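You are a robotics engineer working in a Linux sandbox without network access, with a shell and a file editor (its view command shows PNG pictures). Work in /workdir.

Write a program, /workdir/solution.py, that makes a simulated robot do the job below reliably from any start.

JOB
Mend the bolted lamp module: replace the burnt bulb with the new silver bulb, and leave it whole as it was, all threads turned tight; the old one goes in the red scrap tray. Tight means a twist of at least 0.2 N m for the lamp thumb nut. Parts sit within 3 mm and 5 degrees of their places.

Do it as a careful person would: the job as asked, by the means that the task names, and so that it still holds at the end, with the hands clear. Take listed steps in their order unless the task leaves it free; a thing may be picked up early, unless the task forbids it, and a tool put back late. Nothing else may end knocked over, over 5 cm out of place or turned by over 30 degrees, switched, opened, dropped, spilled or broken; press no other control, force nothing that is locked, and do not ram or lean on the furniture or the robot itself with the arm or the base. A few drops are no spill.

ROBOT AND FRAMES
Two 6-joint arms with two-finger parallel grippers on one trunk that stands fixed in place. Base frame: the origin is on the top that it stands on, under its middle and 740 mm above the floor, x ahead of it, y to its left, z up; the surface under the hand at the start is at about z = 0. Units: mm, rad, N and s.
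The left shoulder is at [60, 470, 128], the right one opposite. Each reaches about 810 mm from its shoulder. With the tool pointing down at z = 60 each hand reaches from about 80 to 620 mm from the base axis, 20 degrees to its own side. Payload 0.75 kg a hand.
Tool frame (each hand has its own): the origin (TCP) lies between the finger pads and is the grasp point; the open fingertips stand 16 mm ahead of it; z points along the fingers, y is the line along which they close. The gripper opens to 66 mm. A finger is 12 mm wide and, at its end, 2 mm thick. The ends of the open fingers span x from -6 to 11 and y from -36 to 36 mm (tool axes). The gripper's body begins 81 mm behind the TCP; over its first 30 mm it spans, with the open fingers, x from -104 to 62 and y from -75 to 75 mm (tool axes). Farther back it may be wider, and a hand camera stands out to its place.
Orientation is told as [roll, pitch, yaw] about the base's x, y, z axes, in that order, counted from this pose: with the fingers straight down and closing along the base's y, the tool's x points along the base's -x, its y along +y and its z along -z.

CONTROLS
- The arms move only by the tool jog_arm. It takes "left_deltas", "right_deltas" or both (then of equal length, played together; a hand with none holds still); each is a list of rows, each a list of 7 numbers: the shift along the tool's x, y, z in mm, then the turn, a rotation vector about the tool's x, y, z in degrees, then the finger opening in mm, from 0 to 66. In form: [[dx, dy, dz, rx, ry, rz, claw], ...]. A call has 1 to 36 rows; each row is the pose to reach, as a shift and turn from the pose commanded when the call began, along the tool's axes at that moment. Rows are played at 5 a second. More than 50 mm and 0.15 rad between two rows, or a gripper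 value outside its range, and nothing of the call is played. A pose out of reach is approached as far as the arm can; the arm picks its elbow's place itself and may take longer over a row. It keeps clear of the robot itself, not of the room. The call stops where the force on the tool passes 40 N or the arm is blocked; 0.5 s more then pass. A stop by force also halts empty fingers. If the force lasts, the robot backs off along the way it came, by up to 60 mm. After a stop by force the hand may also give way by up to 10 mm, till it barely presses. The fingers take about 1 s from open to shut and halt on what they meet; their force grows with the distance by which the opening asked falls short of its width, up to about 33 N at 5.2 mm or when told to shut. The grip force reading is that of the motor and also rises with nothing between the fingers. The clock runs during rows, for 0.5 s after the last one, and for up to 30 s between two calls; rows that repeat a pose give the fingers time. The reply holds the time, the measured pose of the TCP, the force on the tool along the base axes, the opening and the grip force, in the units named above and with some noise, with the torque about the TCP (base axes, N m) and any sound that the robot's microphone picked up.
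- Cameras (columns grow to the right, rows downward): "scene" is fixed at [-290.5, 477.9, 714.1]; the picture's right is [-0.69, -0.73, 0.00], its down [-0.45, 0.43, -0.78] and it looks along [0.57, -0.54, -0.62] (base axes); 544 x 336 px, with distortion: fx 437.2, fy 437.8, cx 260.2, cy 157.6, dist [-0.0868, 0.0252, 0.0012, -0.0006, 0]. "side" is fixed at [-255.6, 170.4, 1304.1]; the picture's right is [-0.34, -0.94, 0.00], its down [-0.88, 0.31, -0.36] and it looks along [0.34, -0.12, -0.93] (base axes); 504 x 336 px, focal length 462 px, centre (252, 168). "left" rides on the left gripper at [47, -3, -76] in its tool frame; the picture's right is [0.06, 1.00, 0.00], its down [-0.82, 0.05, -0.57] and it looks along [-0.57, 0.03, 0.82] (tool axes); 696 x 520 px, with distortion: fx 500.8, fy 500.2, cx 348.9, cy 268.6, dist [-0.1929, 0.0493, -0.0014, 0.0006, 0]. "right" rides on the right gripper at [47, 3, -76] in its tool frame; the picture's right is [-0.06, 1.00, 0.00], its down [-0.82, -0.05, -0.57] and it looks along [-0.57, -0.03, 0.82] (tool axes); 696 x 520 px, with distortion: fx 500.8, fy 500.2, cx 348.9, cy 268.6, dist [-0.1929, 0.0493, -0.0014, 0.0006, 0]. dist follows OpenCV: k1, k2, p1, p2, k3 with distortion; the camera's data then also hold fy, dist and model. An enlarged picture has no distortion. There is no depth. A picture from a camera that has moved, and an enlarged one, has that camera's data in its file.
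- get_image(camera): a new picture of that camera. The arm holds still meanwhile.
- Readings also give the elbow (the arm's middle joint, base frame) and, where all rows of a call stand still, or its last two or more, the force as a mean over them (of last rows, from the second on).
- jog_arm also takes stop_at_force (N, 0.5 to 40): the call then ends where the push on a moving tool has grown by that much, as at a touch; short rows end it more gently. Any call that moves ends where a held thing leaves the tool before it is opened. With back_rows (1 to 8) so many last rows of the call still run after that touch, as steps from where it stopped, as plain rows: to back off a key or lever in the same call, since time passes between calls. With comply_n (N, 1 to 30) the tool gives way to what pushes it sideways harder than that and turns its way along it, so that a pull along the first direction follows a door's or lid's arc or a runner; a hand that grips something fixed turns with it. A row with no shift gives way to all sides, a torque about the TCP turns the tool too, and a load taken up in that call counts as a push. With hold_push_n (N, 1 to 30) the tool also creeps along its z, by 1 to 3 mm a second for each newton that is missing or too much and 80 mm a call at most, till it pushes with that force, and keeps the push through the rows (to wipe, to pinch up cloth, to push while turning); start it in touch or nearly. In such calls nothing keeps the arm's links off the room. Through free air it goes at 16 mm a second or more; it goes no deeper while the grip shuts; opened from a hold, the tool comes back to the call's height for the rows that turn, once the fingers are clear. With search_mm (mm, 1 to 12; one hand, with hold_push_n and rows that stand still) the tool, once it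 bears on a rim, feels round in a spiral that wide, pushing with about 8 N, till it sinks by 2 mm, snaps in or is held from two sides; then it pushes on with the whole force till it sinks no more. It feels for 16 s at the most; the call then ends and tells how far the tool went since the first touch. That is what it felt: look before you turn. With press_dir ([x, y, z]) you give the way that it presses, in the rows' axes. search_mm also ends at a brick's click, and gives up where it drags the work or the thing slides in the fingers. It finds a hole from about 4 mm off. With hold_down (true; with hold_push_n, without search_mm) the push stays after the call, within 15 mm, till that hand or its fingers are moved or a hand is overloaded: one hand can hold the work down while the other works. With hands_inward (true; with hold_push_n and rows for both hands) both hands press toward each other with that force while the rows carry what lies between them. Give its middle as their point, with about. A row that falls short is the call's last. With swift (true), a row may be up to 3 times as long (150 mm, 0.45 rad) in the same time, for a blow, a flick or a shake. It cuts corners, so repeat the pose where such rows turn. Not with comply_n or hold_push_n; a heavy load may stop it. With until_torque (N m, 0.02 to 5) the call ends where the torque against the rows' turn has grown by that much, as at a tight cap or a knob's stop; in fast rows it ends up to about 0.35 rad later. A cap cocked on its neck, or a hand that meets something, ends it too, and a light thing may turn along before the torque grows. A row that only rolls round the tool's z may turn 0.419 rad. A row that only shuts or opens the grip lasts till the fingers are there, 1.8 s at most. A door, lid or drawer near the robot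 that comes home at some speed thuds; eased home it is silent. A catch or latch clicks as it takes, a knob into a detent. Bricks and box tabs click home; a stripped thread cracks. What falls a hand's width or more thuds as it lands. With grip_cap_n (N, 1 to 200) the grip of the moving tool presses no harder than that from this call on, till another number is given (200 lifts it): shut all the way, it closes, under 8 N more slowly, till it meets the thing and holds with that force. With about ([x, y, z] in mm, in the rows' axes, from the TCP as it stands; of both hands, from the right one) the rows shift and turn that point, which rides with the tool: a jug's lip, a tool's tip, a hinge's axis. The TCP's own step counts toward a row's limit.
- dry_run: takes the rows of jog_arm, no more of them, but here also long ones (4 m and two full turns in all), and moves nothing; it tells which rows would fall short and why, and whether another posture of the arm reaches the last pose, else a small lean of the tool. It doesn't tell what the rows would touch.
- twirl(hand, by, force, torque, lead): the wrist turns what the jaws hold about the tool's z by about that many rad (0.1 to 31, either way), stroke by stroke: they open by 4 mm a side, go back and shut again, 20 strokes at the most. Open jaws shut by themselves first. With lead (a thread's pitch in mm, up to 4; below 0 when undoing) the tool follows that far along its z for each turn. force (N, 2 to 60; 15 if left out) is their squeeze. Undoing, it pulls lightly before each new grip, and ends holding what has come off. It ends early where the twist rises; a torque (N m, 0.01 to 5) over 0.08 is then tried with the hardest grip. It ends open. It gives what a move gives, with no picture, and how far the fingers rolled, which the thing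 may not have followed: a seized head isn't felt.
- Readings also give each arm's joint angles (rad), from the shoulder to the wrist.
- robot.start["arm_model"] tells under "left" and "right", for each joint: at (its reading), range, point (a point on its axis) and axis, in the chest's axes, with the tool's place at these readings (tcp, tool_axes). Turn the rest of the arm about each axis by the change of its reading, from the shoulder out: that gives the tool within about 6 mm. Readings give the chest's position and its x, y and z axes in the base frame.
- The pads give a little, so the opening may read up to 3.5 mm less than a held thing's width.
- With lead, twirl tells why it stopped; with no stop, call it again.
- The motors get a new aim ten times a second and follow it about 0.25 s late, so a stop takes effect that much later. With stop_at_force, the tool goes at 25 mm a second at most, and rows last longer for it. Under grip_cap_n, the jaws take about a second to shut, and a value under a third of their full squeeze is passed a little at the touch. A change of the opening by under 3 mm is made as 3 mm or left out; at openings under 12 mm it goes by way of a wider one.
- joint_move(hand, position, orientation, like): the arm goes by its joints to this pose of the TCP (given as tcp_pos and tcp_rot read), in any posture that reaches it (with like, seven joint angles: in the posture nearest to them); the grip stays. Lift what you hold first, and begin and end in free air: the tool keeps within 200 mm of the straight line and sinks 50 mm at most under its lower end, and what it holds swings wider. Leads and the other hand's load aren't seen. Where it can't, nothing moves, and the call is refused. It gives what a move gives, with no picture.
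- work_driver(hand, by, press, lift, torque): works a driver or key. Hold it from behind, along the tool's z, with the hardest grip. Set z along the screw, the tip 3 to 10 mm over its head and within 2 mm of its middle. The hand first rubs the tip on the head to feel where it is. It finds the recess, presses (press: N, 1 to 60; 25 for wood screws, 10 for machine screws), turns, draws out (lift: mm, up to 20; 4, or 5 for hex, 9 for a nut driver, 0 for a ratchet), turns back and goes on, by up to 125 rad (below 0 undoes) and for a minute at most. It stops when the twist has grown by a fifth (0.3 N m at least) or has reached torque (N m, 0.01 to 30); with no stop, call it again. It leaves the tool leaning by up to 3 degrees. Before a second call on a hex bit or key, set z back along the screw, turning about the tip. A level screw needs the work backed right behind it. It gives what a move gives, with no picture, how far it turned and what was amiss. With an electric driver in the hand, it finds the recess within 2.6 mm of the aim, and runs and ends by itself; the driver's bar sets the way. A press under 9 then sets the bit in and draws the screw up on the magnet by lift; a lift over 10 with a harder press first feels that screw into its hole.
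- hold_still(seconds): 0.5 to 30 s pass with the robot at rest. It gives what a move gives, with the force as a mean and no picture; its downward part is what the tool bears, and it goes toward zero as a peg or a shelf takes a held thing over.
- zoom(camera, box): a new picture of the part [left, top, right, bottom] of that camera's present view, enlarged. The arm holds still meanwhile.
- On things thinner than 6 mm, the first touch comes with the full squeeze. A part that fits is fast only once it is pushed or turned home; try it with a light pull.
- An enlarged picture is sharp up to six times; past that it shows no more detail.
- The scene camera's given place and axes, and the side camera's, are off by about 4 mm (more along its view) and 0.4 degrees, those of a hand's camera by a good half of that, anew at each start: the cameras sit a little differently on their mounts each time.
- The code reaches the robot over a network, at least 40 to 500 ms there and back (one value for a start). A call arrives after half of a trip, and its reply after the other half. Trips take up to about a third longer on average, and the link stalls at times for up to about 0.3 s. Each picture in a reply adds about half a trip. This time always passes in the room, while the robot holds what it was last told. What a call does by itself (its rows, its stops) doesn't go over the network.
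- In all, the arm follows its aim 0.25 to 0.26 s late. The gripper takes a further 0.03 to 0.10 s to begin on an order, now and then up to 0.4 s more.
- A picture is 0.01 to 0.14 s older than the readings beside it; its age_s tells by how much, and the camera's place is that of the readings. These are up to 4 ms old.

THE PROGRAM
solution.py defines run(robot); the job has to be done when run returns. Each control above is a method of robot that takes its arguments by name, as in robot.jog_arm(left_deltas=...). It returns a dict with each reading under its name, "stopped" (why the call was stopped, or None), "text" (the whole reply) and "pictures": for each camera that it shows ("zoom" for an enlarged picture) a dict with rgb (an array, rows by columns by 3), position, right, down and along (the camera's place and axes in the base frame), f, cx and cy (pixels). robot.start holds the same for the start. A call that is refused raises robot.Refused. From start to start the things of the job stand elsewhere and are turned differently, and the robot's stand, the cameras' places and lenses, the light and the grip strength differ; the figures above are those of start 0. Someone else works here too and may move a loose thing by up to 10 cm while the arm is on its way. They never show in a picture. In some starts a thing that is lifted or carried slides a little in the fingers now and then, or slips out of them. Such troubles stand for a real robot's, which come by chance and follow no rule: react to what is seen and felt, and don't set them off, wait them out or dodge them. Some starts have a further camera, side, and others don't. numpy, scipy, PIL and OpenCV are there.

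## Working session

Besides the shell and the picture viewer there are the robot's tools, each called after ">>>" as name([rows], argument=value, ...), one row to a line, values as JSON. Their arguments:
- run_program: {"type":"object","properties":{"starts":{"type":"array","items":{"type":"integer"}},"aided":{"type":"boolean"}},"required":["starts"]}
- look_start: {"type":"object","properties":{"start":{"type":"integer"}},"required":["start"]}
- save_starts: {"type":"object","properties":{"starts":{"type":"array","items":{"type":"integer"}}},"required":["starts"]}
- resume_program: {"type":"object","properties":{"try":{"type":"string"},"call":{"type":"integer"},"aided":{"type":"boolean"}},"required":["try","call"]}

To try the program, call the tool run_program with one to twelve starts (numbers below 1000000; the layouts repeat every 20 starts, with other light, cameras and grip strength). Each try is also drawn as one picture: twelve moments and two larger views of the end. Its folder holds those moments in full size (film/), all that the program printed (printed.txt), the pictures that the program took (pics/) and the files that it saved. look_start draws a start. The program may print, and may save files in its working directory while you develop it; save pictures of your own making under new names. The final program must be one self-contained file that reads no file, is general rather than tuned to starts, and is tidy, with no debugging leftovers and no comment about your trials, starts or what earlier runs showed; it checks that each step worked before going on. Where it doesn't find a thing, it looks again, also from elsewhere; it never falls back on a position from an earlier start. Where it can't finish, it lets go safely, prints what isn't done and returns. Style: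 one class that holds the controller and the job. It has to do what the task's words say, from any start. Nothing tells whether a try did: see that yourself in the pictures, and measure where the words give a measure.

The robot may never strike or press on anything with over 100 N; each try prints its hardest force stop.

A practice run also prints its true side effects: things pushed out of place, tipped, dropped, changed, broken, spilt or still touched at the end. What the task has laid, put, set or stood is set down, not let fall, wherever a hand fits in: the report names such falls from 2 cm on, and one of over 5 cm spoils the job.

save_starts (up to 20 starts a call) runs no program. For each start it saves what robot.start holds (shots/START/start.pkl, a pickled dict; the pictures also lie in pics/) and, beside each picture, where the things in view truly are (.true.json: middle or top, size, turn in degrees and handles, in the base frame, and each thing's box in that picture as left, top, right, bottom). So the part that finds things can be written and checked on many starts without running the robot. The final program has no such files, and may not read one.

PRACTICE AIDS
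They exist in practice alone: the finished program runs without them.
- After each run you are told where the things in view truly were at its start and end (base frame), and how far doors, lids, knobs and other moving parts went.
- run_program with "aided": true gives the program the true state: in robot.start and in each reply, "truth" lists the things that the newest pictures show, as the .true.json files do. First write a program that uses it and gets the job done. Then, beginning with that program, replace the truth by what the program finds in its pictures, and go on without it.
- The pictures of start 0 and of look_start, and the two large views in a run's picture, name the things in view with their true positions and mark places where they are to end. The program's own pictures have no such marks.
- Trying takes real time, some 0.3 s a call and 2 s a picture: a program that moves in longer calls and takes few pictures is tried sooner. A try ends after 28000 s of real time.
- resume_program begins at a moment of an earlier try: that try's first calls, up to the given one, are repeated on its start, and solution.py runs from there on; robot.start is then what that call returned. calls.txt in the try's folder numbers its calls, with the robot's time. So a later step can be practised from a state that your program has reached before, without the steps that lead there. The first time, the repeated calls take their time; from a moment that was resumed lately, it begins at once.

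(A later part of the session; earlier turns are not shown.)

```bash
cd /workdir && sed -n 1,420p dev/ctl.py
```

```text
from vis import *
from models import *


def thing(name, body, height, reach, period, width=0, opening=0, grip_height=0, seat=None, entry=None):
    """A loose thing. reach: its radius; period: the turn that leaves it the same (0 if round); width, opening and
    grip_height: how it is gripped; seat: its place in the module; entry: the height at which it meets its guides."""
    return SimpleNamespace(name=name, body=body, height=height, reach=reach, period=period, width=width,
                           opening=opening, grip_height=grip_height, seat=None if seat is None else pose(seat),
                           entry=entry, pose=None)


JOINTS = [0, 1, 3, 4, 5, 6]             # the six of the seven listed joints that move
OPEN, SHUT = 66.0, 0.0
CRUISE = 97.0                           # the height at which things and fingertips clear the module
THREAD = 6.2                            # how far a nut goes down from the start of its thread
TIGHT = 0.32                            # N m: the 0.2 that the job asks for and a margin for the reading
LOCAL_SPREAD = np.array([0.8, 0.8, 0.8, 0.3, 0.3, 0.3])
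CELL = 4.0
TABLE = np.stack(np.meshgrid(np.arange(0, 600, CELL), np.arange(-540, 540, CELL), 0.0, indexing='ij'), -1)[:, :, 0]


class Trouble(Exception):
    """The job cannot go on."""


class Astray(Exception):
    """A thing is not where it was thought to be."""


def disc(radius):
    return cv2.getStructuringElement(cv2.MORPH_ELLIPSE, (2 * round(radius / CELL) + 1,) * 2)


def count_around(cells, kernel):
    return cv2.filter2D(np.float32(cells), -1, np.float32(kernel), borderType=cv2.BORDER_CONSTANT)


class LampMender:
    def __init__(self, robot):
        self.robot = robot
        self.reading = dict(robot.start)
        self.arms = [self.new_arm(side) for side in ('left', 'right')]
        self.nuts = [thing('thumb nut', NUT, 22, 13, 0, 25.4, 40, 25, (0, y, 67.7), STUD_TOP) for y in STUDS]
        self.shield = thing('heat shield', SHIELD, 15, 59, 180, 52, OPEN, 18, (0, 0, 65), STUD_TOP)
        self.sleeves = [thing('spacer sleeve', SLEEVE, 32, 8, 0, 15, 32, 32, (0, y, 33), STUD_TOP) for y in STUDS]
        self.clamp = thing('bulb clamp', CLAMP, 17, 59, 180, 52, OPEN, 20, (0, 0, 30), STUD_TOP)
        self.old_bulb = thing('burnt bulb', BULB, 58, 35, 90, 17, 36, 55, (0, 0, 24), 30)
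        self.new_bulb = thing('new bulb', BULB, 58, 35, 90, 17, 36, 55, (0, 0, 24), 30)
        self.tray = thing('scrap tray', TRAY, 35, 92, 90)
        self.stack = [self.old_bulb, self.clamp, *self.sleeves, self.shield, *self.nuts]
        self.things = [*self.stack, self.new_bulb, self.tray]
        self.module = None
        self.bare = np.zeros(TABLE.shape[:2], bool)
        self.seen = np.zeros(TABLE.shape[:2], bool)
        self.obstacles = []
        self.idle_twists = []

    # ------------------------------------------------------------ arms and readings

    def new_arm(self, side):
        model, chest = self.reading['arm_model'][side], np.array(self.reading['chest position'])
        axes = np.array(model['axis'])[JOINTS]
        arm = SimpleNamespace(
            side=side, sign=1 if side == 'left' else -1, at=np.degrees(model['at'])[JOINTS],
            limits=np.degrees(model['range'])[JOINTS], pivots=np.array(model['point'])[JOINTS] + chest,
            axes=axes / np.linalg.norm(axes, axis=1)[:, None],
            zero=pose(model['tcp'] + chest, Rotation.from_matrix(np.transpose(model['tool_axes'])).as_matrix()),
            error=np.zeros(15), doubt=np.diag(np.r_[4, 1.5, 2, 2.5, 2.5, 3, 30, 20, 2, LOCAL_SPREAD] ** 2),
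            grip=OPEN, q=None, held=None, hold=None, resting=False, placed=False)
        self.read_arm(arm)
        sag, play = self.give(arm, arm.q)
        arm.aim = self.forward(arm, arm.q + sag + play * (0, 0.8, 0, 0, 0, 0))[0]
        picture = self.reading['pictures'][side]
        arm.mount = inv(self.forward(arm, arm.q)[0]) @ camera_pose(picture)
        match = search(picture, [(fingers(OPEN), pose())], inv(arm.mount),
                       lattice((9, 6, 10, 0, 0, 0), (0.5, 0.5, 1, 1, 1, 1)), (4, 4, 4, 0.25, 0.25, 0.25))
        arm.mount = inv(match.move) @ arm.mount
        return arm

    @staticmethod
    def forward(arm, q):
        """The tool's pose at joint angles q (degrees), and its shift and turn per degree of each joint."""
        turns = Rotation.from_rotvec(arm.axes * (q - arm.at)[:, None], degrees=True).as_matrix()
        T, pivots, axes = np.eye(4), [], []
        for pivot, axis, turn in zip(arm.pivots, arm.axes, turns):
            pivots.append(carry(T, pivot))
            axes.append(T[:3, :3] @ axis)
            T = T @ pose(pivot - turn @ pivot, turn)
        T = T @ arm.zero
        return T, np.vstack([np.radians(np.cross(axes, T[:3, 3] - pivots)).T, np.transpose(axes)])

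    def read_arm(self, arm):
        q = np.degrees(self.reading[arm.side + '_joint angles'])[JOINTS]
        read = pose(self.reading[arm.side + '_tcp_pos'],
                    Rotation.from_euler('xyz', self.reading[arm.side + '_tcp_rot']).as_matrix() @ DOWN)
        T, jacobian = self.forward(arm, q)
        weight = np.array([0.05] * 3 + [0.02] * 3) ** -2
        q = q + np.linalg.solve(jacobian.T * weight @ jacobian + 0.02 ** -2 * np.eye(6),
                                jacobian.T * weight @ difference(T, read))
        if arm.q is not None:
            keep = np.r_[np.ones(9), np.full(6, np.exp(-np.abs(q - arm.q).sum() / 60))]
            arm.error = arm.error * keep
            arm.doubt = arm.doubt * np.outer(keep, keep) + np.diag((1 - keep ** 2) * np.r_[np.zeros(9), LOCAL_SPREAD ** 2])
        arm.q, arm.gap = q, self.reading[arm.side + '_finger_gap']

    def call(self, name, **arguments):
        reply = getattr(self.robot, name)(**arguments)
        if 'time' in reply:
            self.reading.update(reply)
            for arm in self.arms:
                self.read_arm(arm)
        return reply

    def tool(self, arm):
        """Where the tool truly is."""
        return shifted(self.forward(arm, arm.q + arm.error[:6])[0], arm.error[9:] + np.r_[arm.error[6:9], 0, 0, 0])

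    def camera(self, arm):
        return self.tool(arm) @ arm.mount

    def joints_for(self, arm, goal, q):
        """The joint readings, next to q, at which the tool truly is at the goal; None if there are none."""
        goal = shifted(goal, -arm.error[9:] - np.r_[arm.error[6:9], 0, 0, 0])
        for _ in range(30):
            T, jacobian = self.forward(arm, q + arm.error[:6])
            miss = difference(T, goal)
            if np.abs(miss).max() < 0.005:
                return q
            step = np.linalg.solve(jacobian.T @ jacobian + 1e-4 * np.eye(6), jacobian.T @ miss)
            q = q + step * min(1, 25 / np.abs(step).max())
        return None

    def reaches(self, arm, goal):
        """Whether the arm gets to the goal with its elbow still bent and no joint near its end."""
        if np.linalg.norm(goal[:2, 3] - arm.pivots[0, :2]) > 600:
            return False
        q = self.joints_for(arm, goal, np.r_[60, 10, 80, 0, 90, 60 + arm.sign * yaw_of(goal)])
        return q is not None and q[2] > 38 and (q > arm.limits[:, 0] + 3).all() and (q < arm.limits[:, 1] - 3).all()

    def learn_error(self, arm, seen, noise):
        """Kalman step on the joints' offsets, the base's shift and a local remainder, from a seen tool pose."""
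        effect = np.c_[self.forward(arm, arm.q + arm.error[:6])[1], np.eye(6)[:, :3], np.eye(6)]
        gain = arm.doubt @ effect.T @ np.linalg.inv(effect @ arm.doubt @ effect.T + noise)
        before = arm.error
        for _ in range(3):
            arm.error = before + gain @ (difference(self.tool(arm), seen) + effect @ (arm.error - before))
        arm.doubt = arm.doubt - gain @ effect @ arm.doubt + np.diag(np.r_[np.zeros(9), 0.1 * LOCAL_SPREAD ** 2])

    # ------------------------------------------------------------ motion

    def give(self, arm, q):
        """Per joint (degrees): how far gravity holds it off its command, and how far friction does."""
        lever = self.forward(arm, q)[1][2]
        return np.array([0, 0.164, 0.066, 0, 0, 0]) * lever, np.array([0.18, 0.17 + 0.115 * abs(lever[1]), 0.46, 0.2, 0.26, 0.24])

    def play_rows(self, arm, aims, grips, **options):
        """Send the aims (poses as the robot reads them). Returns why the robot stopped, or None."""
        arm.grip, stopped = grips[-1], None
        for k in range(0, len(aims), 36):
            rows = [[*map(float, unnudge(inv(arm.aim) @ aim)), float(grip)]
                    for aim, grip in zip(aims[k:k + 36], grips[k:k + 36])]
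            stopped = self.call('jog_arm', **{arm.side + '_deltas': rows}, **options)['stopped']
            arm.aim = aims[k:k + 36][-1]
            if stopped:
                arm.aim = self.forward(arm, arm.q + self.give(arm, arm.q)[0])[0]
                break
        if arm.held and arm.gap < arm.held.width - 6:
            lost, arm.held = arm.held, None
            lost.pose = self.tool(arm) @ arm.hold
            raise Astray(lost)
        return stopped

    def jaws(self, arm, opening, **options):
        self.play_rows(arm, [arm.aim] * 2, [opening] * 2, **options)

    def glide(self, arm, *goals, speed=130.0, touching=False, **options):
        """Move the tool through the goals in straight lines, leading each joint by its friction and sag."""
        T, path = self.tool(arm), [arm.q]
        for goal in goals:
            way = difference(T, goal)
            count = int(np.ceil(max(np.linalg.norm(way[:3]) / (speed / 5), np.linalg.norm(way[3:]) / 7, len(goals) == 1) - 0.01))
            for share in np.arange(1, count + 1) / max(count, 1):
                path.append(self.joints_for(arm, shifted(T, way * share), path[-1]))
                if path[-1] is None:
                    raise Trouble('a pose is out of reach')
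            T = goal
        if len(path) == 1:
            return None
        steps = np.diff(path, axis=0)
        heading = np.clip(steps * len(steps) / 0.03, -1, 1)
        gives = [self.give(arm, q) for q in path]
        commands = [q + sag + play * h for q, (sag, play), h in zip(path, gives, np.vstack([heading[:1], heading]))]
        commands += [commands[-1]] * 2 + [path[-1] + gives[-1][0]]
        stopped = self.play_rows(arm, [self.forward(arm, q)[0] for q in commands], [arm.grip] * len(commands), **options)
        if not touching and not stopped:
            moved = (np.abs(arm.q - path[max(0, len(path) - 4)]) > 0.1) & (np.abs(heading[-1]) == 1)
            arm.aim = self.forward(arm, commands[-1] - 0.4 * (path[-1] - arm.q) * moved)[0]
        return stopped

    def settle(self, arm, goal, tolerance=1.0, tries=4):
        """Go to a goal close by, again and again till the readings say that the tool is there."""
        for _ in range(tries):
            miss = difference(self.tool(arm), goal)
            if np.hypot(*miss[:2]) < tolerance and abs(miss[2]) < 1.2 and np.abs(miss[3:]).max() < 1.0:
                return True
            if self.glide(arm, goal, speed=50):
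                raise Trouble('the hand met something')
        return False

    def travel(self, arm, goal):
        """Go to the goal up, across and down, once the other arm is out of the way."""
        for other in self.arms:
            if other is not arm:
                self.rest(other)
        self.cross(arm, goal)
        arm.resting = False

    def cross(self, arm, goal):
        height = CRUISE + (arm.held.grip_height if arm.held else 20)
        start, end = (raised(T, max(0, height - T[2, 3])) for T in (self.tool(arm), goal))
        middle = upright((start[:3, 3] + end[:3, 3]) / 2, (yaw_of(start) + yaw_of(end)) / 2)
        across = [middle, end] if abs(yaw_of(start) - yaw_of(end)) > 150 else [end]
        if self.glide(arm, start, *across, goal):
            raise Trouble('the arm was stopped on its way')

    def rest(self, arm):
        if not arm.resting:
            self.cross(arm, upright((230, 380 * arm.sign, 250)))
            arm.resting = True

    # ------------------------------------------------------------ seeing

    def scenery(self, without=()):
        """The module and all the things whose places are known, as bodies in the base frame."""
        held = [arm.held for arm in self.arms]
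        return [(BASE, self.module)] * (self.module is not None) + [
            (t.body, t.pose) for t in self.things if t.pose is not None and not any(t is u for u in (*without, *held))]

    def own_bulk(self):
        """The robot's post and the feet of its arms, as bodies in the base frame."""
        feet = [(arm.pivots[0] + arm.error[6:9]) * (1, 1, 0) for arm in self.arms]
        return [(POST, pose(np.mean([arm.error[6:9] for arm in self.arms], axis=0))), *[(ARM_BASE, pose(foot)) for foot in feet]]

    def in_the_way(self, arm, bodies):
        """The fingers, what they hold and these bodies, in the camera's frame."""
        view = inv(self.camera(arm))
        held = [(arm.held.body, inv(arm.mount) @ arm.hold)] if arm.held else []
        return [(fingers(round(arm.gap)), inv(arm.mount)), *held, *[(body, view @ T) for body, T in bodies]]

    def look(self, arm):
        """A new picture, from which the pose of a held part and that of the tool are corrected."""
        picture = self.call('get_image', camera=arm.side)['pictures'][arm.side]
        if arm.held:
            self.see_hold(arm, picture)
        if self.module is not None:
            self.see_module(arm, picture)
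        return picture

    def see_module(self, arm, picture):
        """Correct the knowledge of the tool's pose by the module's edges. Returns whether they were seen."""
        frame = inv(self.camera(arm)) @ self.module
        if arm.placed:
            bodies, blockers = [(BASE, pose())], self.in_the_way(arm, self.scenery()[1:])
            match = search(picture, bodies, frame, lattice((4, 4, 0, 0, 0, 0), (1, 1, 1, 1, 1, 1)), (3, 3, 3, 1, 1, 1), blockers, tries=2)
        else:
            bodies = [(BASE, pose())] + [(part.body, part.seat) for part in self.stack]
            match = search(picture, bodies, frame, lattice((70, 70, 0, 0, 0, 10), (3.5, 3.5, 1, 1, 1, 2.5)),
                           (40, 40, 20, 5, 5, 5), self.in_the_way(arm, []), slack=4, tries=6)
        if match.score < 0.42 or match.count < 90:
            return False
        tool, axes = self.tool(arm), self.module[:3, :3].T
        lever = np.radians(np.cross(np.eye(3), self.module[:3, 3] - tool[:3, 3])).T
        effect = np.block([[axes, axes @ lever], [np.zeros((3, 3)), axes]])
        noise = np.linalg.inv(effect.T @ match.information @ effect / 9 + 1e-4 * np.eye(6)) + np.diag([0.1] * 3 + [0.04] * 3) ** 2
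        self.learn_error(arm, self.module @ inv(match.move) @ inv(self.module) @ tool, noise)
        arm.placed = True
        return True

    def see_hold(self, arm, picture):
        """Correct the knowledge of how the part sits in the fingers."""
        part, blockers = arm.held, [(fingers(round(arm.gap)), inv(arm.mount))]
        frame = inv(arm.mount) @ pose((3, 0, 8))
        bodies = [(part.body, pose((-3, 0, -8)) @ arm.hold)]
        twist = 2.0 if part.body is BULB else 0.3
        match = search(picture, bodies, frame, lattice((2, 0, 2, 0, 0, 0), (0.5, 1, 1, 1, 1, 1)), (1.5, 1, 1.5, 0.3, 0.7, twist), blockers, tries=2)
        wide = search(picture, bodies, frame, lattice((9, 0, 12, 0, 24, 0), (0.6, 1, 1.2, 1, 3, 1)), (6, 1, 6, 0.5, 12, 3 * twist), blockers, tries=4)
        if wide.score > match.score + 0.04:
            match = wide
        if match.score > 0.3:
            arm.hold = pose((3, 0, 8)) @ match.move @ bodies[0][1]

    def locate(self, arm, picture, part, span, spread=None):
        """Correct a thing's pose, known within span mm, from a picture. Returns whether it was seen there."""
        turn = 0 if not part.period else part.period / 2 if span > 20 else span / 2
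        moves = lattice((span, span, 0, 0, 0, turn), (span / 12 + 0.3,) * 2 + (1, 1, 1, 120 / part.reach))
        match = search(picture, [(part.body, pose())], inv(self.camera(arm)) @ part.pose, moves,
                       spread or (span, span, 1.2, 0.4, 0.4, turn), self.in_the_way(arm, self.scenery([part])), tries=3)
        if match.score < 0.4 or match.count < 30:
            return False
        part.pose = part.pose @ match.move
        return True

    # ------------------------------------------------------------ the table

    def table_cells(self, arm, picture, bodies):
        """Which cells of the table the picture shows beside these bodies, and which of them look like bare table."""
        points = carry(inv(self.camera(arm)), TABLE.reshape(-1, 3))
        pixels = project(picture, points)
        seen = ((pixels > 3) & (pixels < np.array(picture['rgb'].shape[1::-1]) - 4)).all(1) & (np.hypot(*points.T[:2]) < points[:, 2])
        seen[seen] = ~hidden(points[seen], self.in_the_way(arm, bodies + self.own_bulk()), 3.0)
        colour = cv2.remap(np.log(cv2.blur(np.float32(picture['rgb']), (5, 5)) + 8), np.float32(pixels.reshape(*TABLE.shape[:2], 2)), None, cv2.INTER_LINEAR)
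        seen = seen.reshape(TABLE.shape[:2])
        near = seen & (TABLE[..., 0] < 270)
        if near.sum() < 200:
            return seen & False, seen & False
        off = colour - np.median(colour[near], axis=0)
        light = off.mean(2)
        return seen, seen & (np.linalg.norm(off - light[..., None], axis=2) < 0.07) & (light > -0.6)

    def blobs(self, seen, bare, reach):
        """The places where something about that large stands amid bare table, the clearest first."""
        inner, outer = disc(reach + 6), disc(reach + 36)
        marks = seen & ~bare
        filled, ring = count_around(marks, inner), count_around(seen, outer) - count_around(seen, inner)
        stray = (count_around(marks, outer) - filled) / np.maximum(ring, 1)
        merit = (filled / inner.sum() - stray) * (stray < 0.5) * (ring > 0.3 * (outer.sum() - inner.sum()))
        peaks = (merit > 0.1) & (merit >= cv2.dilate(merit, disc(reach + 10)))
        return TABLE[peaks][np.argsort(-merit[peaks])][:5]

    def spot(self, arm, picture, bodies, reach, period, others):
        """The best match for upright bodies among what a picture shows on the table: (score, pose)."""
        view, blockers, best = inv(self.camera(arm)), self.in_the_way(arm, others), (0.0, None)
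        span = 24 + 0.3 * reach
        for place in self.blobs(*self.table_cells(arm, picture, others), reach):
            for yaw in range(0, max(period, 1), 90):
                frame = pose(place, rot('z', yaw))
                moves = lattice((span, span, 0, 0, 0, 45 * bool(period)), (2.5, 2.5, 1, 1, 1, min(11, 250 / reach)))
                match = search(picture, bodies, view @ frame, moves, (60, 60, 3, 1, 1, 90) if arm.placed else (60, 60, 20, 5, 5, 90), blockers, tries=3)
                if match.count > 0.15 * sum(len(body['edges']) for body, _ in bodies) and match.score > best[0]:
                    best = match.score, frame @ match.move
        return best

    def lookouts(self, arm, x=200):
        views = [upright((x, y * arm.sign, 250), 0, 24) for y in (20, 170, 310)]
        return [view for view in views if self.reaches(arm, view)]

    def find_module(self):
        whole = [(BASE, pose())] + [(part.body, part.seat) for part in self.stack]
        for x in (200, 260, 160):
            for arm in self.arms:
                for view in self.lookouts(arm, x):
                    self.travel(arm, view)
                    picture = self.look(arm)
                    score, found = self.spot(arm, picture, whole, 90, 180, [])
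                    if score > 0.5:
                        found = max(found, spun(found, 180), key=lambda T: fit(
                            picture, whole, inv(self.camera(arm)) @ T, np.ones(6), self.in_the_way(arm, [])).score)
                        self.module = pose(found[:3, 3] * (1, 1, 0), rot('z', yaw_of(found)))
                        for part in self.stack:
                            part.pose = self.module @ part.seat
                        return arm
        raise Trouble('the module was not found')

    def take_bearings(self, arm):
        """Learn the arm's errors from several views of the module."""
        middle, seen = self.module[:3, 3], 0
        for height, side, yaw, pitch in ((230, 30, 0, 18), (200, 60, -40, 10), (170, 0, 35, 5), (230, 80, 0, 0), (200, 120, -60, 0)):
            for back in (0, 40, 80, 120):
                turn = yaw * arm.sign if back < 40 else -60 * arm.sign
                view = upright((max(middle[0] - 20, 130), middle[1] + (side + back) * arm.sign, height), turn, pitch if back < 80 else 0)
                if self.reaches(arm, view):
                    self.travel(arm, view)
                    seen += self.see_module(arm, self.call('get_image', camera=arm.side)['pictures'][arm.side])
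                    break
            if seen == 3:
                return
        if not seen:
            raise Trouble(f'the {arm.side} hand cannot make out the module')

    def survey(self, arm, wanted, x=200):
        """Map the bare table on the arm's side, and look there for the wanted things."""
        for view in self.lookouts(arm, x):
            self.travel(arm, view)
            picture = self.look(arm)
            seen, bare = self.table_cells(arm, picture, [])
            self.seen |= seen
            self.bare |= bare
            for part in wanted:
                score, found = self.spot(arm, picture, [(part.body, pose())], part.reach, part.period, self.scenery([part]))
                if score > max(0.5, part.score):
                    part.score, part.pose = score, pose(found[:3, 3] * (1, 1, 0), rot('z', yaw_of(found)))

    def mark_obstacles(self):
        """Whatever is large and no part of the job counts as a tall obstacle."""
        strange = self.seen & ~self.bare & (distance(TABLE.reshape(-1, 3), self.scenery() + self.own_bulk()).reshape(self.bare.shape) > 25)
        count, labels = cv2.connectedComponents(cv2.morphologyEx(np.uint8(strange), cv2.MORPH_OPEN, disc(25)))
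        self.obstacles = [(hull(np.vstack([TABLE[labels == k], TABLE[labels == k] + (0, 0, 300)])), pose()) for k in range(1, count)]

    # ------------------------------------------------------------ planning

    def crowding(self, tool, part):
        """How badly the open hand at this pose crowds the things round the part."""
        points = carry(tool, hand_points(part.opening))
        return sum((np.maximum(margin - distance(points, bodies), 0) ** 2).sum()
                   for margin, bodies in ((8, self.scenery([part])), (10, self.own_bulk() + self.obstacles)))

    def best_pose(self, arm, part, tools):
        """Of these tool poses, the one that the arm reaches and that crowds least, or None."""
        height = CRUISE + part.grip_height
        for tool in sorted(tools, key=lambda T: self.crowding(T, part) + 0.3 * abs(yaw_of(T) + 15 * arm.sign)):
            if abs(yaw_of(tool)) < 125 and self.reaches(arm, tool) and self.reaches(arm, raised(tool, height - tool[2, 3])):
                return tool
        return None

    def grasp_for(self, arm, part, place):
        """The tool pose for gripping the part when it stands at that place, or None."""
        yaws = yaw_of(place) + np.array([-270, -90, 90, 270]) if part.period == 180 else range(-90, 91, 15)
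        return self.best_pose(arm, part, [upright(place[:3, 3] + (0, 0, part.grip_height), yaw) for yaw in yaws])
```

```bash
cd /workdir && sed -n 420,730p dev/ctl.py
```

```text
    def free_place(self, part, arms):
        """A place on the bare table, close to the module, at which all these arms can grip the part."""
        cells = TABLE.reshape(-1, 3) + (0, 0, 2)
        clear = distance(cells, self.scenery([part]) + self.own_bulk() + self.obstacles).reshape(self.bare.shape)
        clear = np.minimum(clear, CELL * cv2.distanceTransform(np.uint8(self.bare), cv2.DIST_L2, 5) + 12)
        if part.period == 180:
            clear = cv2.erode(np.float32(clear), np.ones((1, 15), np.uint8))
        places = TABLE[::3, ::3][(clear[::3, ::3] > 28 + min(part.reach, 26)) & (TABLE[::3, ::3, 0] > 105)]
        shoulders = np.array([arm.pivots[0, :2] for arm in arms])
        stretch = np.linalg.norm(places[:, None, :2] - shoulders, axis=2).max(1)
        cost = np.linalg.norm(places - self.module[:3, 3], axis=1) + np.maximum(stretch - 470, 0)
        places = [pose(place) for place in places[np.argsort(cost)][np.sort(cost) < np.inf] if np.linalg.norm(place[:2] - shoulders, axis=1).max() < 560]
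        for allowed in (1, 300):
            for place in places[:150]:
                grasps = [self.grasp_for(arm, part, place) for arm in arms]
                if all(grasp is not None and self.crowding(grasp, part) < allowed for grasp in grasps):
                    return place
        raise Trouble(f'there is no free place for the {part.name}')

    def arms_for(self, part, *places):
        """The arms that can grip the part at all these places: the one at work first, if it is not far stretched."""
        def effort(arm):
            return max(np.linalg.norm(place[:2, 3] - arm.pivots[0, :2]) for place in places) + 50 * arm.resting
        return sorted((arm for arm in self.arms if all(self.grasp_for(arm, part, place) is not None for place in places)), key=effort)

    # ------------------------------------------------------------ picking and placing

    def view_for(self, tool, height):
        """The pose from which the camera has a clear view of what lies under the tool pose."""
        return raised(tool, height - tool[2, 3]) @ pose((15, 0, 0))

    def reach_round(self, arm, part):
        """Bring the open fingers round the part, by what the camera shows of it."""
        grasp = self.grasp_for(arm, part, part.pose)
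        arm.grip = part.opening
        view = self.view_for(grasp, max(CRUISE + 25, grasp[2, 3] + 45))
        self.travel(arm, view if self.reaches(arm, view) else view @ pose((-15, 0, 0)))
        if not self.locate(arm, self.look(arm), part, 14):
            raise Astray(part)

        def goal():
            yaw = yaw_of(grasp)
            if part.period == 180:
                yaw += (yaw_of(part.pose) - yaw) % 180 - 90
            return upright(part.pose[:3, 3] + (0, 0, part.grip_height), yaw)
        if self.glide(arm, raised(goal(), 30), goal(), speed=70):
            raise Trouble(f'the hand met something at the {part.name}')
        if not self.locate(arm, self.look(arm), part, 4):
            raise Astray(part)
        self.settle(arm, goal())

    def squeeze(self, arm, part):
        self.jaws(arm, SHUT)
        if not part.width - 5 < arm.gap < part.width + 3:
            self.jaws(arm, part.opening)
            raise Astray(part)
        arm.held, arm.hold = part, inv(self.tool(arm)) @ part.pose
        if part.period == 180:
            arm.hold = pose(turn=rot('z', 90 - yaw_of(arm.hold) % 180)) @ arm.hold
        arm.hold = shifted(arm.hold, (0, -carry(arm.hold, (0, 0, part.grip_height - 8))[1], 0))

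    def lift(self, arm):
        """Draw the held part straight up, clear of the module, and see how it sits in the fingers."""
        tool = self.tool(arm)
        self.glide(arm, raised(tool, CRUISE - (tool @ arm.hold)[2, 3]), speed=45, touching=True)
        self.look(arm)

    def pick(self, arm, part):
        self.reach_round(arm, part)
        if part.body is NUT and part.pose[2, 3] > 40:
            self.unscrew(arm, part)
        else:
            self.squeeze(arm, part)
        self.lift(arm)

    def landing(self, arm, place):
        """The place, turned in one of the ways that leave the held part the same, so that the hand has room."""
        part = arm.held
        turns = range(0, 360, part.period or 15)
        tools = [spun(place, turn) @ inv(arm.hold) for turn in turns]
        tool = self.best_pose(arm, part, tools)
        if tool is None:
            raise Trouble(f'the place for the {part.name} is out of reach')
        return tool @ arm.hold

    def release(self, arm):
        part, arm.held = arm.held, None
        part.pose = self.tool(arm) @ arm.hold
        self.let_go(arm, part)

    def let_go(self, arm, part):
        self.jaws(arm, part.opening)
        tool = self.tool(arm)
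        self.glide(arm, raised(tool, max(35, min(70, CRUISE + 20 - tool[2, 3]))), speed=70)

    def set_down(self, arm, place):
        """Stand the held part on the table or in the tray."""
        part, place = arm.held, self.landing(arm, place)
        self.travel(arm, raised(place, 12) @ inv(arm.hold))
        self.look(arm)
        self.glide(arm, raised(place, -1) @ inv(arm.hold), speed=20, touching=True)
        self.release(arm)
        part.pose = pose((*part.pose[:2, 3], place[2, 3]), rot('z', yaw_of(part.pose)))
        if not self.locate(arm, self.look(arm), part, 8):
            raise Astray(part)

    def insert(self, arm):
        """Lower the held part over its studs or into its pocket, till it rests."""
        part = arm.held
        seat = self.landing(arm, self.module @ part.seat)

        def at(height):
            return raised(seat, height - seat[2, 3]) @ inv(arm.hold)

        def foot():
            return (self.tool(arm) @ arm.hold)[2, 3]
        for attempt in range(8):
            self.travel(arm, at(CRUISE + 6))
            self.look(arm)
            self.glide(arm, at(STUD_TOP + 6), at(part.entry + 2.5), speed=40)
            self.look(arm)
            self.settle(arm, at(part.entry + 2), 0.45, 6)
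            self.glide(arm, at(part.entry - 4.5), speed=12, touching=True)
            if foot() < part.entry - 2.2:
                rest = 74 if part.body is NUT else seat[2, 3]
                self.glide(arm, at(rest - 1), speed=25, touching=True)
                self.look(arm)
                if foot() < rest + 2:
                    return
            self.lift(arm)
        raise Trouble(f'the {part.name} does not go into its place')

    # ------------------------------------------------------------ threads

    def roll(self, arm, *moves, sink=0.0, **options):
        """Turn the wrist alone, sinking by so many mm: each move is (degrees clockwise, opening, degrees a row)."""
        aims, grips, aim = [], [], arm.aim
        for degrees, opening, step in moves:
            count = max(1, int(np.ceil(abs(degrees) / step)))
            aims += [raised(spun(aim, degrees * (k + 1) / count), -sink * bool(degrees)) for k in range(count)]
            grips += [opening] * count
            aim = aims[-1]
        return self.play_rows(arm, aims, grips, **options)

    def stroke_ends(self, arm, nut):
        """The lowest and highest yaw between which the hand can swing round the nut."""
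        free = [yaw for yaw in range(-120, 121, 10) if self.reaches(arm, upright(nut.pose[:3, 3] + (0, 0, nut.grip_height), yaw))]
        low = max(min(free), min(-90, max(free) - 180))
        return low, min(max(free), low + 180)

    def comes_up(self, arm):
        """Pull lightly. If the nut holds, give the pull up again."""
        aim, tool = arm.aim, self.tool(arm)
        self.glide(arm, raised(tool, 7), speed=35, touching=True)
        if self.tool(arm)[2, 3] - tool[2, 3] > 4:
            return True
        self.play_rows(arm, [aim], [arm.grip])
        return False

    def unscrew(self, arm, nut):
        """Undo the nut, stroke by stroke, till it comes away in the fingers."""
        low, high = self.stroke_ends(arm, nut)
        for stroke in range(40):
            self.regrip(arm, nut, low + 13 * (stroke % 3) * (nut.pose[2, 3] < 68))
            before = yaw_of(self.tool(arm))
            if nut.pose[2, 3] < 68:
                self.roll(arm, (before - high, SHUT, 8), until_torque=0.4)
            else:
                self.roll(arm, (before - high, SHUT, 23))
            nut.pose = raised(nut.pose, min((yaw_of(self.tool(arm)) - before) / 360, nut.seat[2, 3] + THREAD - nut.pose[2, 3]))
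            hold = inv(self.tool(arm)) @ nut.pose
            if nut.pose[2, 3] > nut.seat[2, 3] + THREAD - 1.5 and self.comes_up(arm):
                arm.held, arm.hold = nut, shifted(hold, (0, -hold[1, 3], 0))
                return
        raise Trouble('a thumb nut does not come off')

    def twist(self, arm):
        """The clockwise torque that the wrist's motor gives, friction included."""
        return self.call('hold_still', seconds=0.5)[arm.side + '_ft_torque'][2]

    def regrip(self, arm, nut, yaw):
        """Open the fingers, swing round the nut to this yaw and shut them again."""
        self.roll(arm, (0, nut.opening, 1), (yaw_of(self.tool(arm)) - yaw, nut.opening, 23))
        self.settle(arm, upright(nut.pose[:3, 3] + (0, 0, nut.grip_height), yaw), 1.2, 2)
        self.jaws(arm, SHUT)
        if arm.gap < nut.width - 6:
            self.jaws(arm, nut.opening)
            raise Astray(nut)

    def run_down(self, arm, nut):
        """Turn the nut down its stud, stroke by stroke, till it bears on the shield."""
        low, high = self.stroke_ends(arm, nut)
        for stroke in range(30):
            swing = max(0, yaw_of(self.tool(arm)) - low)
            nut.pose = raised(nut.pose, -min(swing / 360, nut.pose[2, 3] - nut.seat[2, 3]))
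            if self.roll(arm, (swing, SHUT, 10), sink=1.5, until_torque=0.1):
                if nut.pose[2, 3] < nut.seat[2, 3] + 1.5:
                    return
            elif swing > 20:
                self.idle_twists.append(self.twist(arm))
            self.regrip(arm, nut, high)
        raise Trouble('a thumb nut does not take its thread')

    def tighten(self, arm, nut):
        """Turn the gripped nut on in small steps till it is tight."""
        low, high = self.stroke_ends(arm, nut)
        friction, most = np.median(self.idle_twists), 0.0
        for grip in range(6):
            start, twist = self.tool(arm), 0.15
            while yaw_of(self.tool(arm)) > low and np.linalg.norm(difference(start, self.tool(arm))[:2]) < 2.5:
                self.roll(arm, (3 if twist >= 0.15 else 7, SHUT, 4))
                twist = self.twist(arm) - friction
                most = max(most, twist)
                if twist > TIGHT and self.twist(arm) - friction > TIGHT - 0.03:
                    return
            self.regrip(arm, nut, high - 25 * grip)
        if most < 0.24:
            raise Trouble('a thumb nut does not get tight')

    # ------------------------------------------------------------ the job

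    def prepare(self):
        first = self.find_module()
        for part in (self.new_bulb, self.tray):
            part.score = 0.0
        for arm in sorted(self.arms, key=lambda arm: arm is not first):
            self.take_bearings(arm)
            self.survey(arm, [self.tray, self.new_bulb])
        self.mark_obstacles()

    def put_aside(self, part):
        arm = self.arms_for(part, part.pose)[0]
        place = self.free_place(part, [arm])
        self.pick(arm, part)
        self.set_down(arm, place)

    def fetch(self, part, place):
        """Pick the part up with an arm that reaches the place, passing it on by way of the table if need be."""
        if not self.arms_for(part, part.pose, place):
            arm = self.arms_for(part, part.pose)[0]
            relay = self.free_place(part, self.arms)
            self.pick(arm, part)
            self.set_down(arm, relay)
        arm = self.arms_for(part, part.pose, place)[0]
        self.pick(arm, part)
        return arm

    def scrap(self, part):
        arm = self.fetch(part, raised(self.tray.pose, 4))
        self.set_down(arm, raised(self.tray.pose, 4))

    def install(self, part):
        arm = self.fetch(part, self.module @ part.seat)
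        self.insert(arm)
        if part.body is NUT:
            part.pose, arm.held = raised(self.module @ part.seat, THREAD), None
            self.run_down(arm, part)
            self.let_go(arm, part)
        else:
            self.release(arm)
        if not self.locate(arm, self.look(arm), part, 4):
            raise Astray(part)

    def make_tight(self, nut):
        arm = self.arms_for(nut, nut.pose)[0]
        self.reach_round(arm, nut)
        self.jaws(arm, SHUT)
        self.tighten(arm, nut)
        self.let_go(arm, nut)

    def recover(self, part):
        """Find a thing that is not where it was thought to be."""
        last = part.pose
        for arm in self.arms:
            arm.grip = OPEN
        arm = min(self.arms, key=lambda arm: np.linalg.norm(arm.pivots[0, :2] - last[:2, 3]) + 100 * arm.resting)
        for shift in ((0, 0), (0, 70), (0, -70), (-50, 0)):
            view = upright((max(130, last[0, 3] - 20 + shift[0]), last[1, 3] + shift[1], 230), 0, 20)
            if self.reaches(arm, view):
                self.travel(arm, view)
                picture = self.look(arm)
                score, found = self.spot(arm, picture, [(part.body, pose())], part.reach, part.period, self.scenery([part]))
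                if score > 0.55:
                    part.pose = pose(found[:3, 3] * (1, 1, 0), rot('z', yaw_of(found)))
                    return
        raise Trouble(f'the {part.name} was not found')

    def see_through(self, step, part):
        for attempt in range(5):
            try:
                return step(part)
            except Astray as astray:
                self.recover(astray.args[0])
        raise Trouble(f'the {part.name} keeps getting away')

    def mend(self):
        self.prepare()
        for part in self.stack[:0:-1]:
            self.see_through(self.put_aside, part)
        self.see_through(self.scrap, self.old_bulb)
        for part in (self.new_bulb, *self.stack[1:]):
            self.see_through(self.install, part)
        for nut in (self.nuts[1], *self.nuts):
            self.see_through(self.make_tight, nut)
        for arm in self.arms:
            self.rest(arm)
```

```bash
cd /workdir && cat dev/devlib.py && cat dev/e16.py dev/sm.py dev/t3.py dev/t4.py dev/mont.py && ls runs runs/021* runs/020* | head -60
```

```text
import pickle, time as _time
np.set_printoptions(precision=2, suppress=True, linewidth=200)
M=LampMender
import builtins,traceback
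_OUT=[]
def print(*a,**k):
    if not _OUT: _OUT.append(open('out.txt','w'))
    builtins.print(*a,file=_OUT[0],flush=True)
LOG=[]
def wrap(name,after=None,before=None):
    f=getattr(M,name)
    def g(self,*a,**k):
        s=before(self,*a,**k) if before else None
        r=f(self,*a,**k)
        if after: after(self,r,s,*a,**k)
        return r
    setattr(M,name,g)
def true_of(m,part):
    key={'thumb nut':'thumb nut','new bulb':'new silver','scrap tray':'scrap tray'}.get(part.name,part.name)
    ts=[t for t in getattr(m,'truth',[]) if key in t['name'] and 'centre' in t]
    if not ts: return ''
    P=part.pose if all(a.held is not part for a in m.arms) else [m.tool(a)@a.hold for a in m.arms if a.held is part][0]
    c=carry(P,(0,0,(part.height-2*(part.body is BULB))/2)); t=min(ts,key=lambda t:np.linalg.norm(t['centre']-c))
    return f"mine {c.round(1)} yaw {yaw_of(P):.0f} lean {lean_of(P):.1f} true {t['centre']} {t['yaw']} {t['tilt']}"
def _call(m,r,s,name,**k):
    m.ncalls=getattr(m,'ncalls',0)+1
    if name=='get_image':
        m.truth=r.get('truth',[]); m.npic=getattr(m,'npic',-1)+1
        arm=[a for a in m.arms if a.side==k['camera']]
        if arm:
            a=arm[0]; p=r['pictures'][k['camera']]
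            LOG.append(dict(call=m.ncalls,pic={q:v for q,v in p.items() if q in('f','fy','cx','cy','dist')},jpg=cv2.imencode('.png',p['rgb'])[1],side=a.side,state=state(m),truth=m.truth))
    if r.get('stopped'): print(f'   !! call {m.ncalls} stopped:',r['stopped'])
    for l in r.get('text','').split('\n'):
        if 'sound' in l or 'microphone' in l or 'heard' in l: print(f'   !! call {m.ncalls}',l)
BODIES=dict(NUT=NUT,SHIELD=SHIELD,SLEEVE=SLEEVE,CLAMP=CLAMP,BULB=BULB,TRAY=TRAY,BASE=BASE,POST=POST,ARM_BASE=ARM_BASE)
class P(pickle.Pickler):
    def persistent_id(self,o):
        for k,v in BODIES.items():
            if o is v: return k
class U(pickle.Unpickler):
    def persistent_load(self,k): return BODIES[k]
def state(m):
    import io
    st={k:v for k,v in m.__dict__.items() if k!='robot'}; st['reading']={k:v for k,v in m.reading.items() if k not in('pictures',)}
    b=io.BytesIO(); P(b).dump(st); return b.getvalue()
def revive(b,robot=None):
    import io
    m=M.__new__(M); m.__dict__.update(U(io.BytesIO(b)).load()); m.robot=robot; return m
def ck(m,name):
    open(f'ck_{m.ncalls}.pkl','wb').write(state(m)); print('== checkpoint',name,'call',m.ncalls,'t',m.reading['time'])
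def resume(robot,run,call): return revive(open(f'/workdir/runs/{run}/ck_{call}.pkl','rb').read(),robot)
def save_log(): pickle.dump(LOG,open('log.pkl','wb'))
wrap('call',_call)
LAST=[]
_search=search
def search(*a,**k):
    r=_search(*a,**k); LAST.append(r); del LAST[:-4]; return r
fm=lambda r: f'{r.score:.2f}/{r.count}'
wrap('see_module',lambda m,r,s,arm,p: print(f'  [{len(LOG)-1}] module {fm(LAST[-1])}',difference(s,m.tool(arm)) if r else 'no'),lambda m,arm,p:m.tool(arm))
wrap('see_hold',lambda m,r,s,arm,p: print(f'  [{len(LOG)-1}] hold {fm(LAST[-2])} wide {fm(LAST[-1])}',difference(s,arm.hold),true_of(m,arm.held)),lambda m,arm,p:arm.hold)
wrap('locate',lambda m,r,s,arm,p,part,*a,**k: print(f'  [{len(LOG)-1}] locate {part.name} {r} {fm(LAST[-1])}',difference(s,part.pose),true_of(m,part)),lambda m,arm,p,part,*a,**k:part.pose)
wrap('spot',lambda m,r,s,arm,p,bodies,reach,*a: print(f'  [{len(LOG)-1}] spot r{reach} {r[0]:.2f}',None if r[1] is None else unnudge(r[1]),f'{_time.process_time()-s:.1f}s'),lambda *a:_time.process_time())
wrap('settle',lambda m,r,s,arm,goal,*a: print(f'  settle {m.ncalls-s}',difference(m.tool(arm),goal)) if a and a[0]<1 else None,lambda m,*a:m.ncalls)
wrap('glide',lambda m,r,s,arm,*g,**k: print('  touch',difference(m.tool(arm),g[-1]),m.reading[arm.side+'_contact_force']) if k.get('touching') else None)
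for _n in ('put_aside','scrap','install','make_tight'):
    wrap(_n,None,lambda m,part,_n=_n: ck(m,_n+' '+part.name))
wrap('pick',None,lambda m,arm,part: print(' pick',arm.side,part.name,part.pose[:3,3]))
wrap('set_down',None,lambda m,arm,place: print(' set_down',place[:3,3]))
wrap('insert',None,lambda m,arm: ck(m,'insert'))
wrap('twist',lambda m,r,s,arm: print(f'  twist {r} yaw {yaw_of(m.tool(arm)):.1f} lag {yaw_of(m.forward(arm,arm.q)[0])-yaw_of(arm.aim):.2f}',m.tool(arm)[:3,3],arm.gap,m.reading[arm.side+'_grasp_force']))
wrap('recover',None,lambda m,part: ck(m,'RECOVER '+part.name))
def guarded(f):
    def run(robot):
        try: f(robot)
        except Exception as e:
            print(traceback.format_exc()); builtins.print('EXC',type(e).__name__,str(e)[:100] if not isinstance(e,Astray) else e.args[0].name)
        finally: save_log()
    return run
@guarded
def run(robot):
    m=LampMender(robot)
    m.mend()
    print('DONE',m.reading['time'],m.ncalls)
# anomalies in the dev logs of runs
import sys,re,glob,numpy as np
for pat in sys.argv[1:]:
  for d in sorted(glob.glob(f'/workdir/runs/{pat}*')):
    L=open(d+'/out.txt').read().split('\n'); print('#####',d.split('/')[-1]); step=''; tw=[]; out=[]
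    def vec(l,k=0):
        v=re.findall(r'\[([-\d. e+]+)\]',l); v=[x for x in v if ' ' in x.strip()]
        return np.array(v[k].split(),float) if len(v)>k else np.zeros(6)
    ins=0
    for l in L:
        show=False
        if l.startswith('=='):
            if tw and 'make_tight' in step: out.append('   tw '+' '.join(tw[-7:]))
            tw=[]
            if 'insert' not in l: step=l[14:]
            show='RECOVER' in l
        elif l.startswith('  twist'): tw.append(l.split()[1])
        elif ' hold ' in l:
            v=vec(l); sc=float(l.split()[2].split('/')[0]); show=np.abs(v[:3]).max()>2 or np.abs(v[3:]).max()>2 or sc<0.45
        elif ' locate ' in l:
            v=vec(l); sc=float(re.search(r'(True|False) ([\d.]+)',l).group(2)); show='False' in l or np.abs(v[:3]).max()>3 or sc<0.48
        elif ' module ' in l and not l.endswith('no'):
            v=vec(l); show=np.abs(v[:3]).max()>3 and bool(step)
        elif l.startswith('  touch'):
            v=vec(l); show=v[2]<-3
        elif l.startswith('  settle'):
            v=vec(l); show=np.hypot(*v[:2])>1
        elif '!!' in l: show='torque grew' not in l or 'put_aside' in step
        elif l.startswith(('DONE','Trace','<run','  File','Trouble','Astray','NOT')) or 'Error' in l:
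            if tw: out.append('   tw '+' '.join(tw[-7:])); tw=[]
            show=True
        if show: out.append(f'{step.split(" t ")[0][:32]:32s}|'+re.sub(r' +',' ',l)[:170])
    print('\n'.join(out[:40]))
from off import *
L=logof(sys.argv[1]); ims=[]
for i in map(int,sys.argv[2:]):
    m,a,p=entry(L[i]); ims.append(p['rgb'][:,:,::-1].copy())
mont(ims,'/workdir/view/m.png',min(3,len(ims)),1 if len(ims)<3 else .8)
from off import *
import glob
def plan(m,marks=()):
    cells=TABLE.reshape(-1,3)+(0,0,2); sh=m.bare.shape
    im=np.zeros((*sh,3),np.uint8); im[m.seen]=(0,0,120); im[m.bare]=(150,150,150)
    im[(distance(cells,m.own_bulk())<0).reshape(sh)]=(90,60,0)
    if m.obstacles: im[(distance(cells,m.obstacles)<0).reshape(sh)]=(0,140,255)
    im[(distance(cells+(0,0,10),m.scenery())<0).reshape(sh)|(distance(cells,m.scenery())<0).reshape(sh)]=(255,255,255)
    im=cv2.resize(im,None,fx=3,fy=3,interpolation=cv2.INTER_NEAREST)
    px=lambda p:(int((p[1]-TABLE[0,0,1])/CELL*3),int((p[0]-TABLE[0,0,0])/CELL*3))
    for a in m.arms: cv2.circle(im,px(a.pivots[0]),int(560/CELL*3),(0,255,0),1)
    for p in marks: cv2.circle(im,px(p),4,(255,0,255),-1)
    return im[::-1,::-1].copy()
if __name__=='__main__':
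    ims=[]
    for r in sys.argv[1:]:
        ck_=max(glob.glob(f'/workdir/runs/{r}/ck_*.pkl'),key=lambda f:int(f.split('_')[-1][:-4]))
        ims.append(plan(revive(open(ck_,'rb').read())))
    mont(ims,'/workdir/view/m.png',2,1)
import sys, cv2, numpy as np
def mont(paths, out, cols=3, scale=1.0, label=True):
    ims=[cv2.imread(p) if isinstance(p,str) else p for p in paths]
    ims=[cv2.resize(i,None,fx=scale,fy=scale,interpolation=cv2.INTER_AREA if scale<1 else cv2.INTER_CUBIC) for i in ims]
    h=max(i.shape[0] for i in ims); w=max(i.shape[1] for i in ims)
    o=[]
    for p,i in zip(paths,ims):
        i=cv2.copyMakeBorder(i,0,h-i.shape[0],0,w-i.shape[1],cv2.BORDER_CONSTANT)
        if label and isinstance(p,str): cv2.putText(i,p.split('/')[-1][:-4],(4,16),0,0.5,(0,255,255),1)
        o.append(i)
    while len(o)%cols: o.append(np.zeros_like(o[0]))
    cv2.imwrite(out,np.vstack([np.hstack(o[k:k+cols]) for k in range(0,len(o),cols)]))
if __name__=='__main__':
    mont(sys.argv[4:],sys.argv[1],int(sys.argv[2]),float(sys.argv[3]))
runs:
002_start2
003_start0
004_start0
005_start0
005_start16
005_start27
005_start38
006_start0
007_start0
008_start0
009_start0
010_start0
011_start13
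012_start0
013_start0
013_start13
013_start18
013_start3
014_start0
015_start0
016_start0
017_start0
018_start0
019_start0
020_start1
020_start12
020_start13
020_start2
020_start3
020_start7
021_start0

runs/020_start1:
calls.txt
ck_173.pkl
ck_187.pkl
ck_204.pkl
ck_217.pkl
ck_231.pkl
ck_26.pkl
ck_99.pkl
film
film.png
log.pkl
out.txt
pics
printed.txt
solution.py

runs/020_start12:
calls.txt
ck_172.pkl
ck_28.pkl
ck_96.pkl
film
film.png
log.pkl
out.txt
pics
```

```bash
cd /workdir && cat dev/off.py && python3 dev/t4.py 020_start1 020_start2 020_start12 020_start13 && ls runs/020_start7/film | head -20 && cat shots/0/pics/*scene.true.json | head -c 3000
```

```text
# offline access to a run's log with the present code
import sys,os,pickle; sys.path.insert(0,'/workdir/dev')
src=''.join(l for f in('vis','models','ctl','devlib') for l in open(f'/workdir/dev/{f}.py') if not l.startswith(('from vis','from models','from ctl')))
exec(compile(src,'sol','exec'),globals())
_OUT.append(sys.stdout)
from mont import mont
def logof(run): return pickle.load(open(f'/workdir/runs/{run}/log.pkl','rb'))
def entry(e):
    m=revive(e['state']); p=dict(e['pic']); p['rgb']=cv2.imdecode(e['jpg'],1); m.truth=e['truth']
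    return m,[a for a in m.arms if a.side==e['side']][0],p
def overlay(p,bodies,blockers=(),s=1,im=None,col=(0,0,255)):
    if im is None: im=cv2.resize(p['rgb'][:,:,::-1],None,fx=s,fy=s,interpolation=cv2.INTER_CUBIC)
    if bodies:
      for u,v in project(p,outline(p,bodies,blockers)[0]): cv2.circle(im,(int(round(((u+.5)*s-.5)*8)),int(round(((v+.5)*s-.5)*8))),6,col,-1,cv2.LINE_AA,3)
    return im
def belief(m,arm,p,s=1):
    b=m.in_the_way(arm,m.scenery()); return overlay(p,b[1:],b[:1],s)
00_0s.png
01_31s.png
02_63s.png
03_89s.png
04_113s.png
05_140s.png
06_178s.png
07_226s.png
08_283s.png
09_356s.png
10_439s.png
11_538s.png
{"time_s": 0.0, "things": [{"name": "new silver bulb", "centre": [193.0, 210.0, 28.0], "size": [50.0, 50.0, 56.0], "yaw": -50.0, "tilt": 0, "foot_top_z": [0.0, 56.0], "box": [177, 250, 207, 283]}, {"name": "bulb clamp", "centre": [250.0, 50.0, 39.0], "size": [106.0, 52.0, 17.0], "yaw": -90.0, "tilt": 0, "foot_top_z": [30.0, 47.0], "box": [208, 194, 259, 225]}, {"name": "heat shield", "centre": [250.0, 50.0, 72.0], "size": [106.0, 52.0, 15.0], "yaw": -90.0, "tilt": 0, "foot_top_z": [65.0, 80.0], "box": [207, 178, 259, 214]}, {"name": "spacer sleeve", "centre": [250.0, 92.0, 49.0], "size": [15.0, 15.0, 32.0], "yaw": -90.0, "tilt": 0, "foot_top_z": [33.0, 65.0], "box": [215, 208, 222, 218]}, {"name": "spacer sleeve", "centre": [250.0, 8.0, 49.0], "size": [15.0, 15.0, 32.0], "yaw": -90.0, "tilt": 0, "foot_top_z": [33.0, 65.0]}, {"name": "lamp thumb nut", "centre": [250.0, 92.0, 79.0], "size": [26.0, 26.0, 22.0], "yaw": -90.0, "tilt": 0, "foot_top_z": [68.0, 90.0], "box": [212, 192, 224, 206]}, {"name": "lamp thumb nut", "centre": [250.0, 8.0, 79.0], "size": [26.0, 26.0, 22.0], "yaw": -90.0, "tilt": 0, "foot_top_z": [68.0, 90.0], "box": [242, 174, 254,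 187]}, {"name": "burnt bulb", "centre": [250.0, 50.0, 52.0], "size": [50.0, 50.0, 56.0], "yaw": -90.0, "tilt": 0, "foot_top_z": [24.0, 80.0], "box": [227, 187, 250, 219]}, {"name": "red scrap tray", "top": [270.0, -240.0, 4.0], "size": [120.0, 120.0], "yaw": -90.0}, {"name": "lamp module leaflet", "centre": [522.0, 135.0, 133.0], "size": [420.0, 193.0, 265.0], "yaw": -89.0, "tilt": 0, "foot_top_z": [0.0, 265.0], "box": [11, 45, 227, 241]}, {"name": "red scrap tray", "centre": [270.0, -240.0, 18.0], "size": [130.0, 130.0, 35.0], "yaw": -90.0, "tilt": 0, "foot_top_z": [0.0, 35.0], "box": [278, 126, 349, 180]}]}
```

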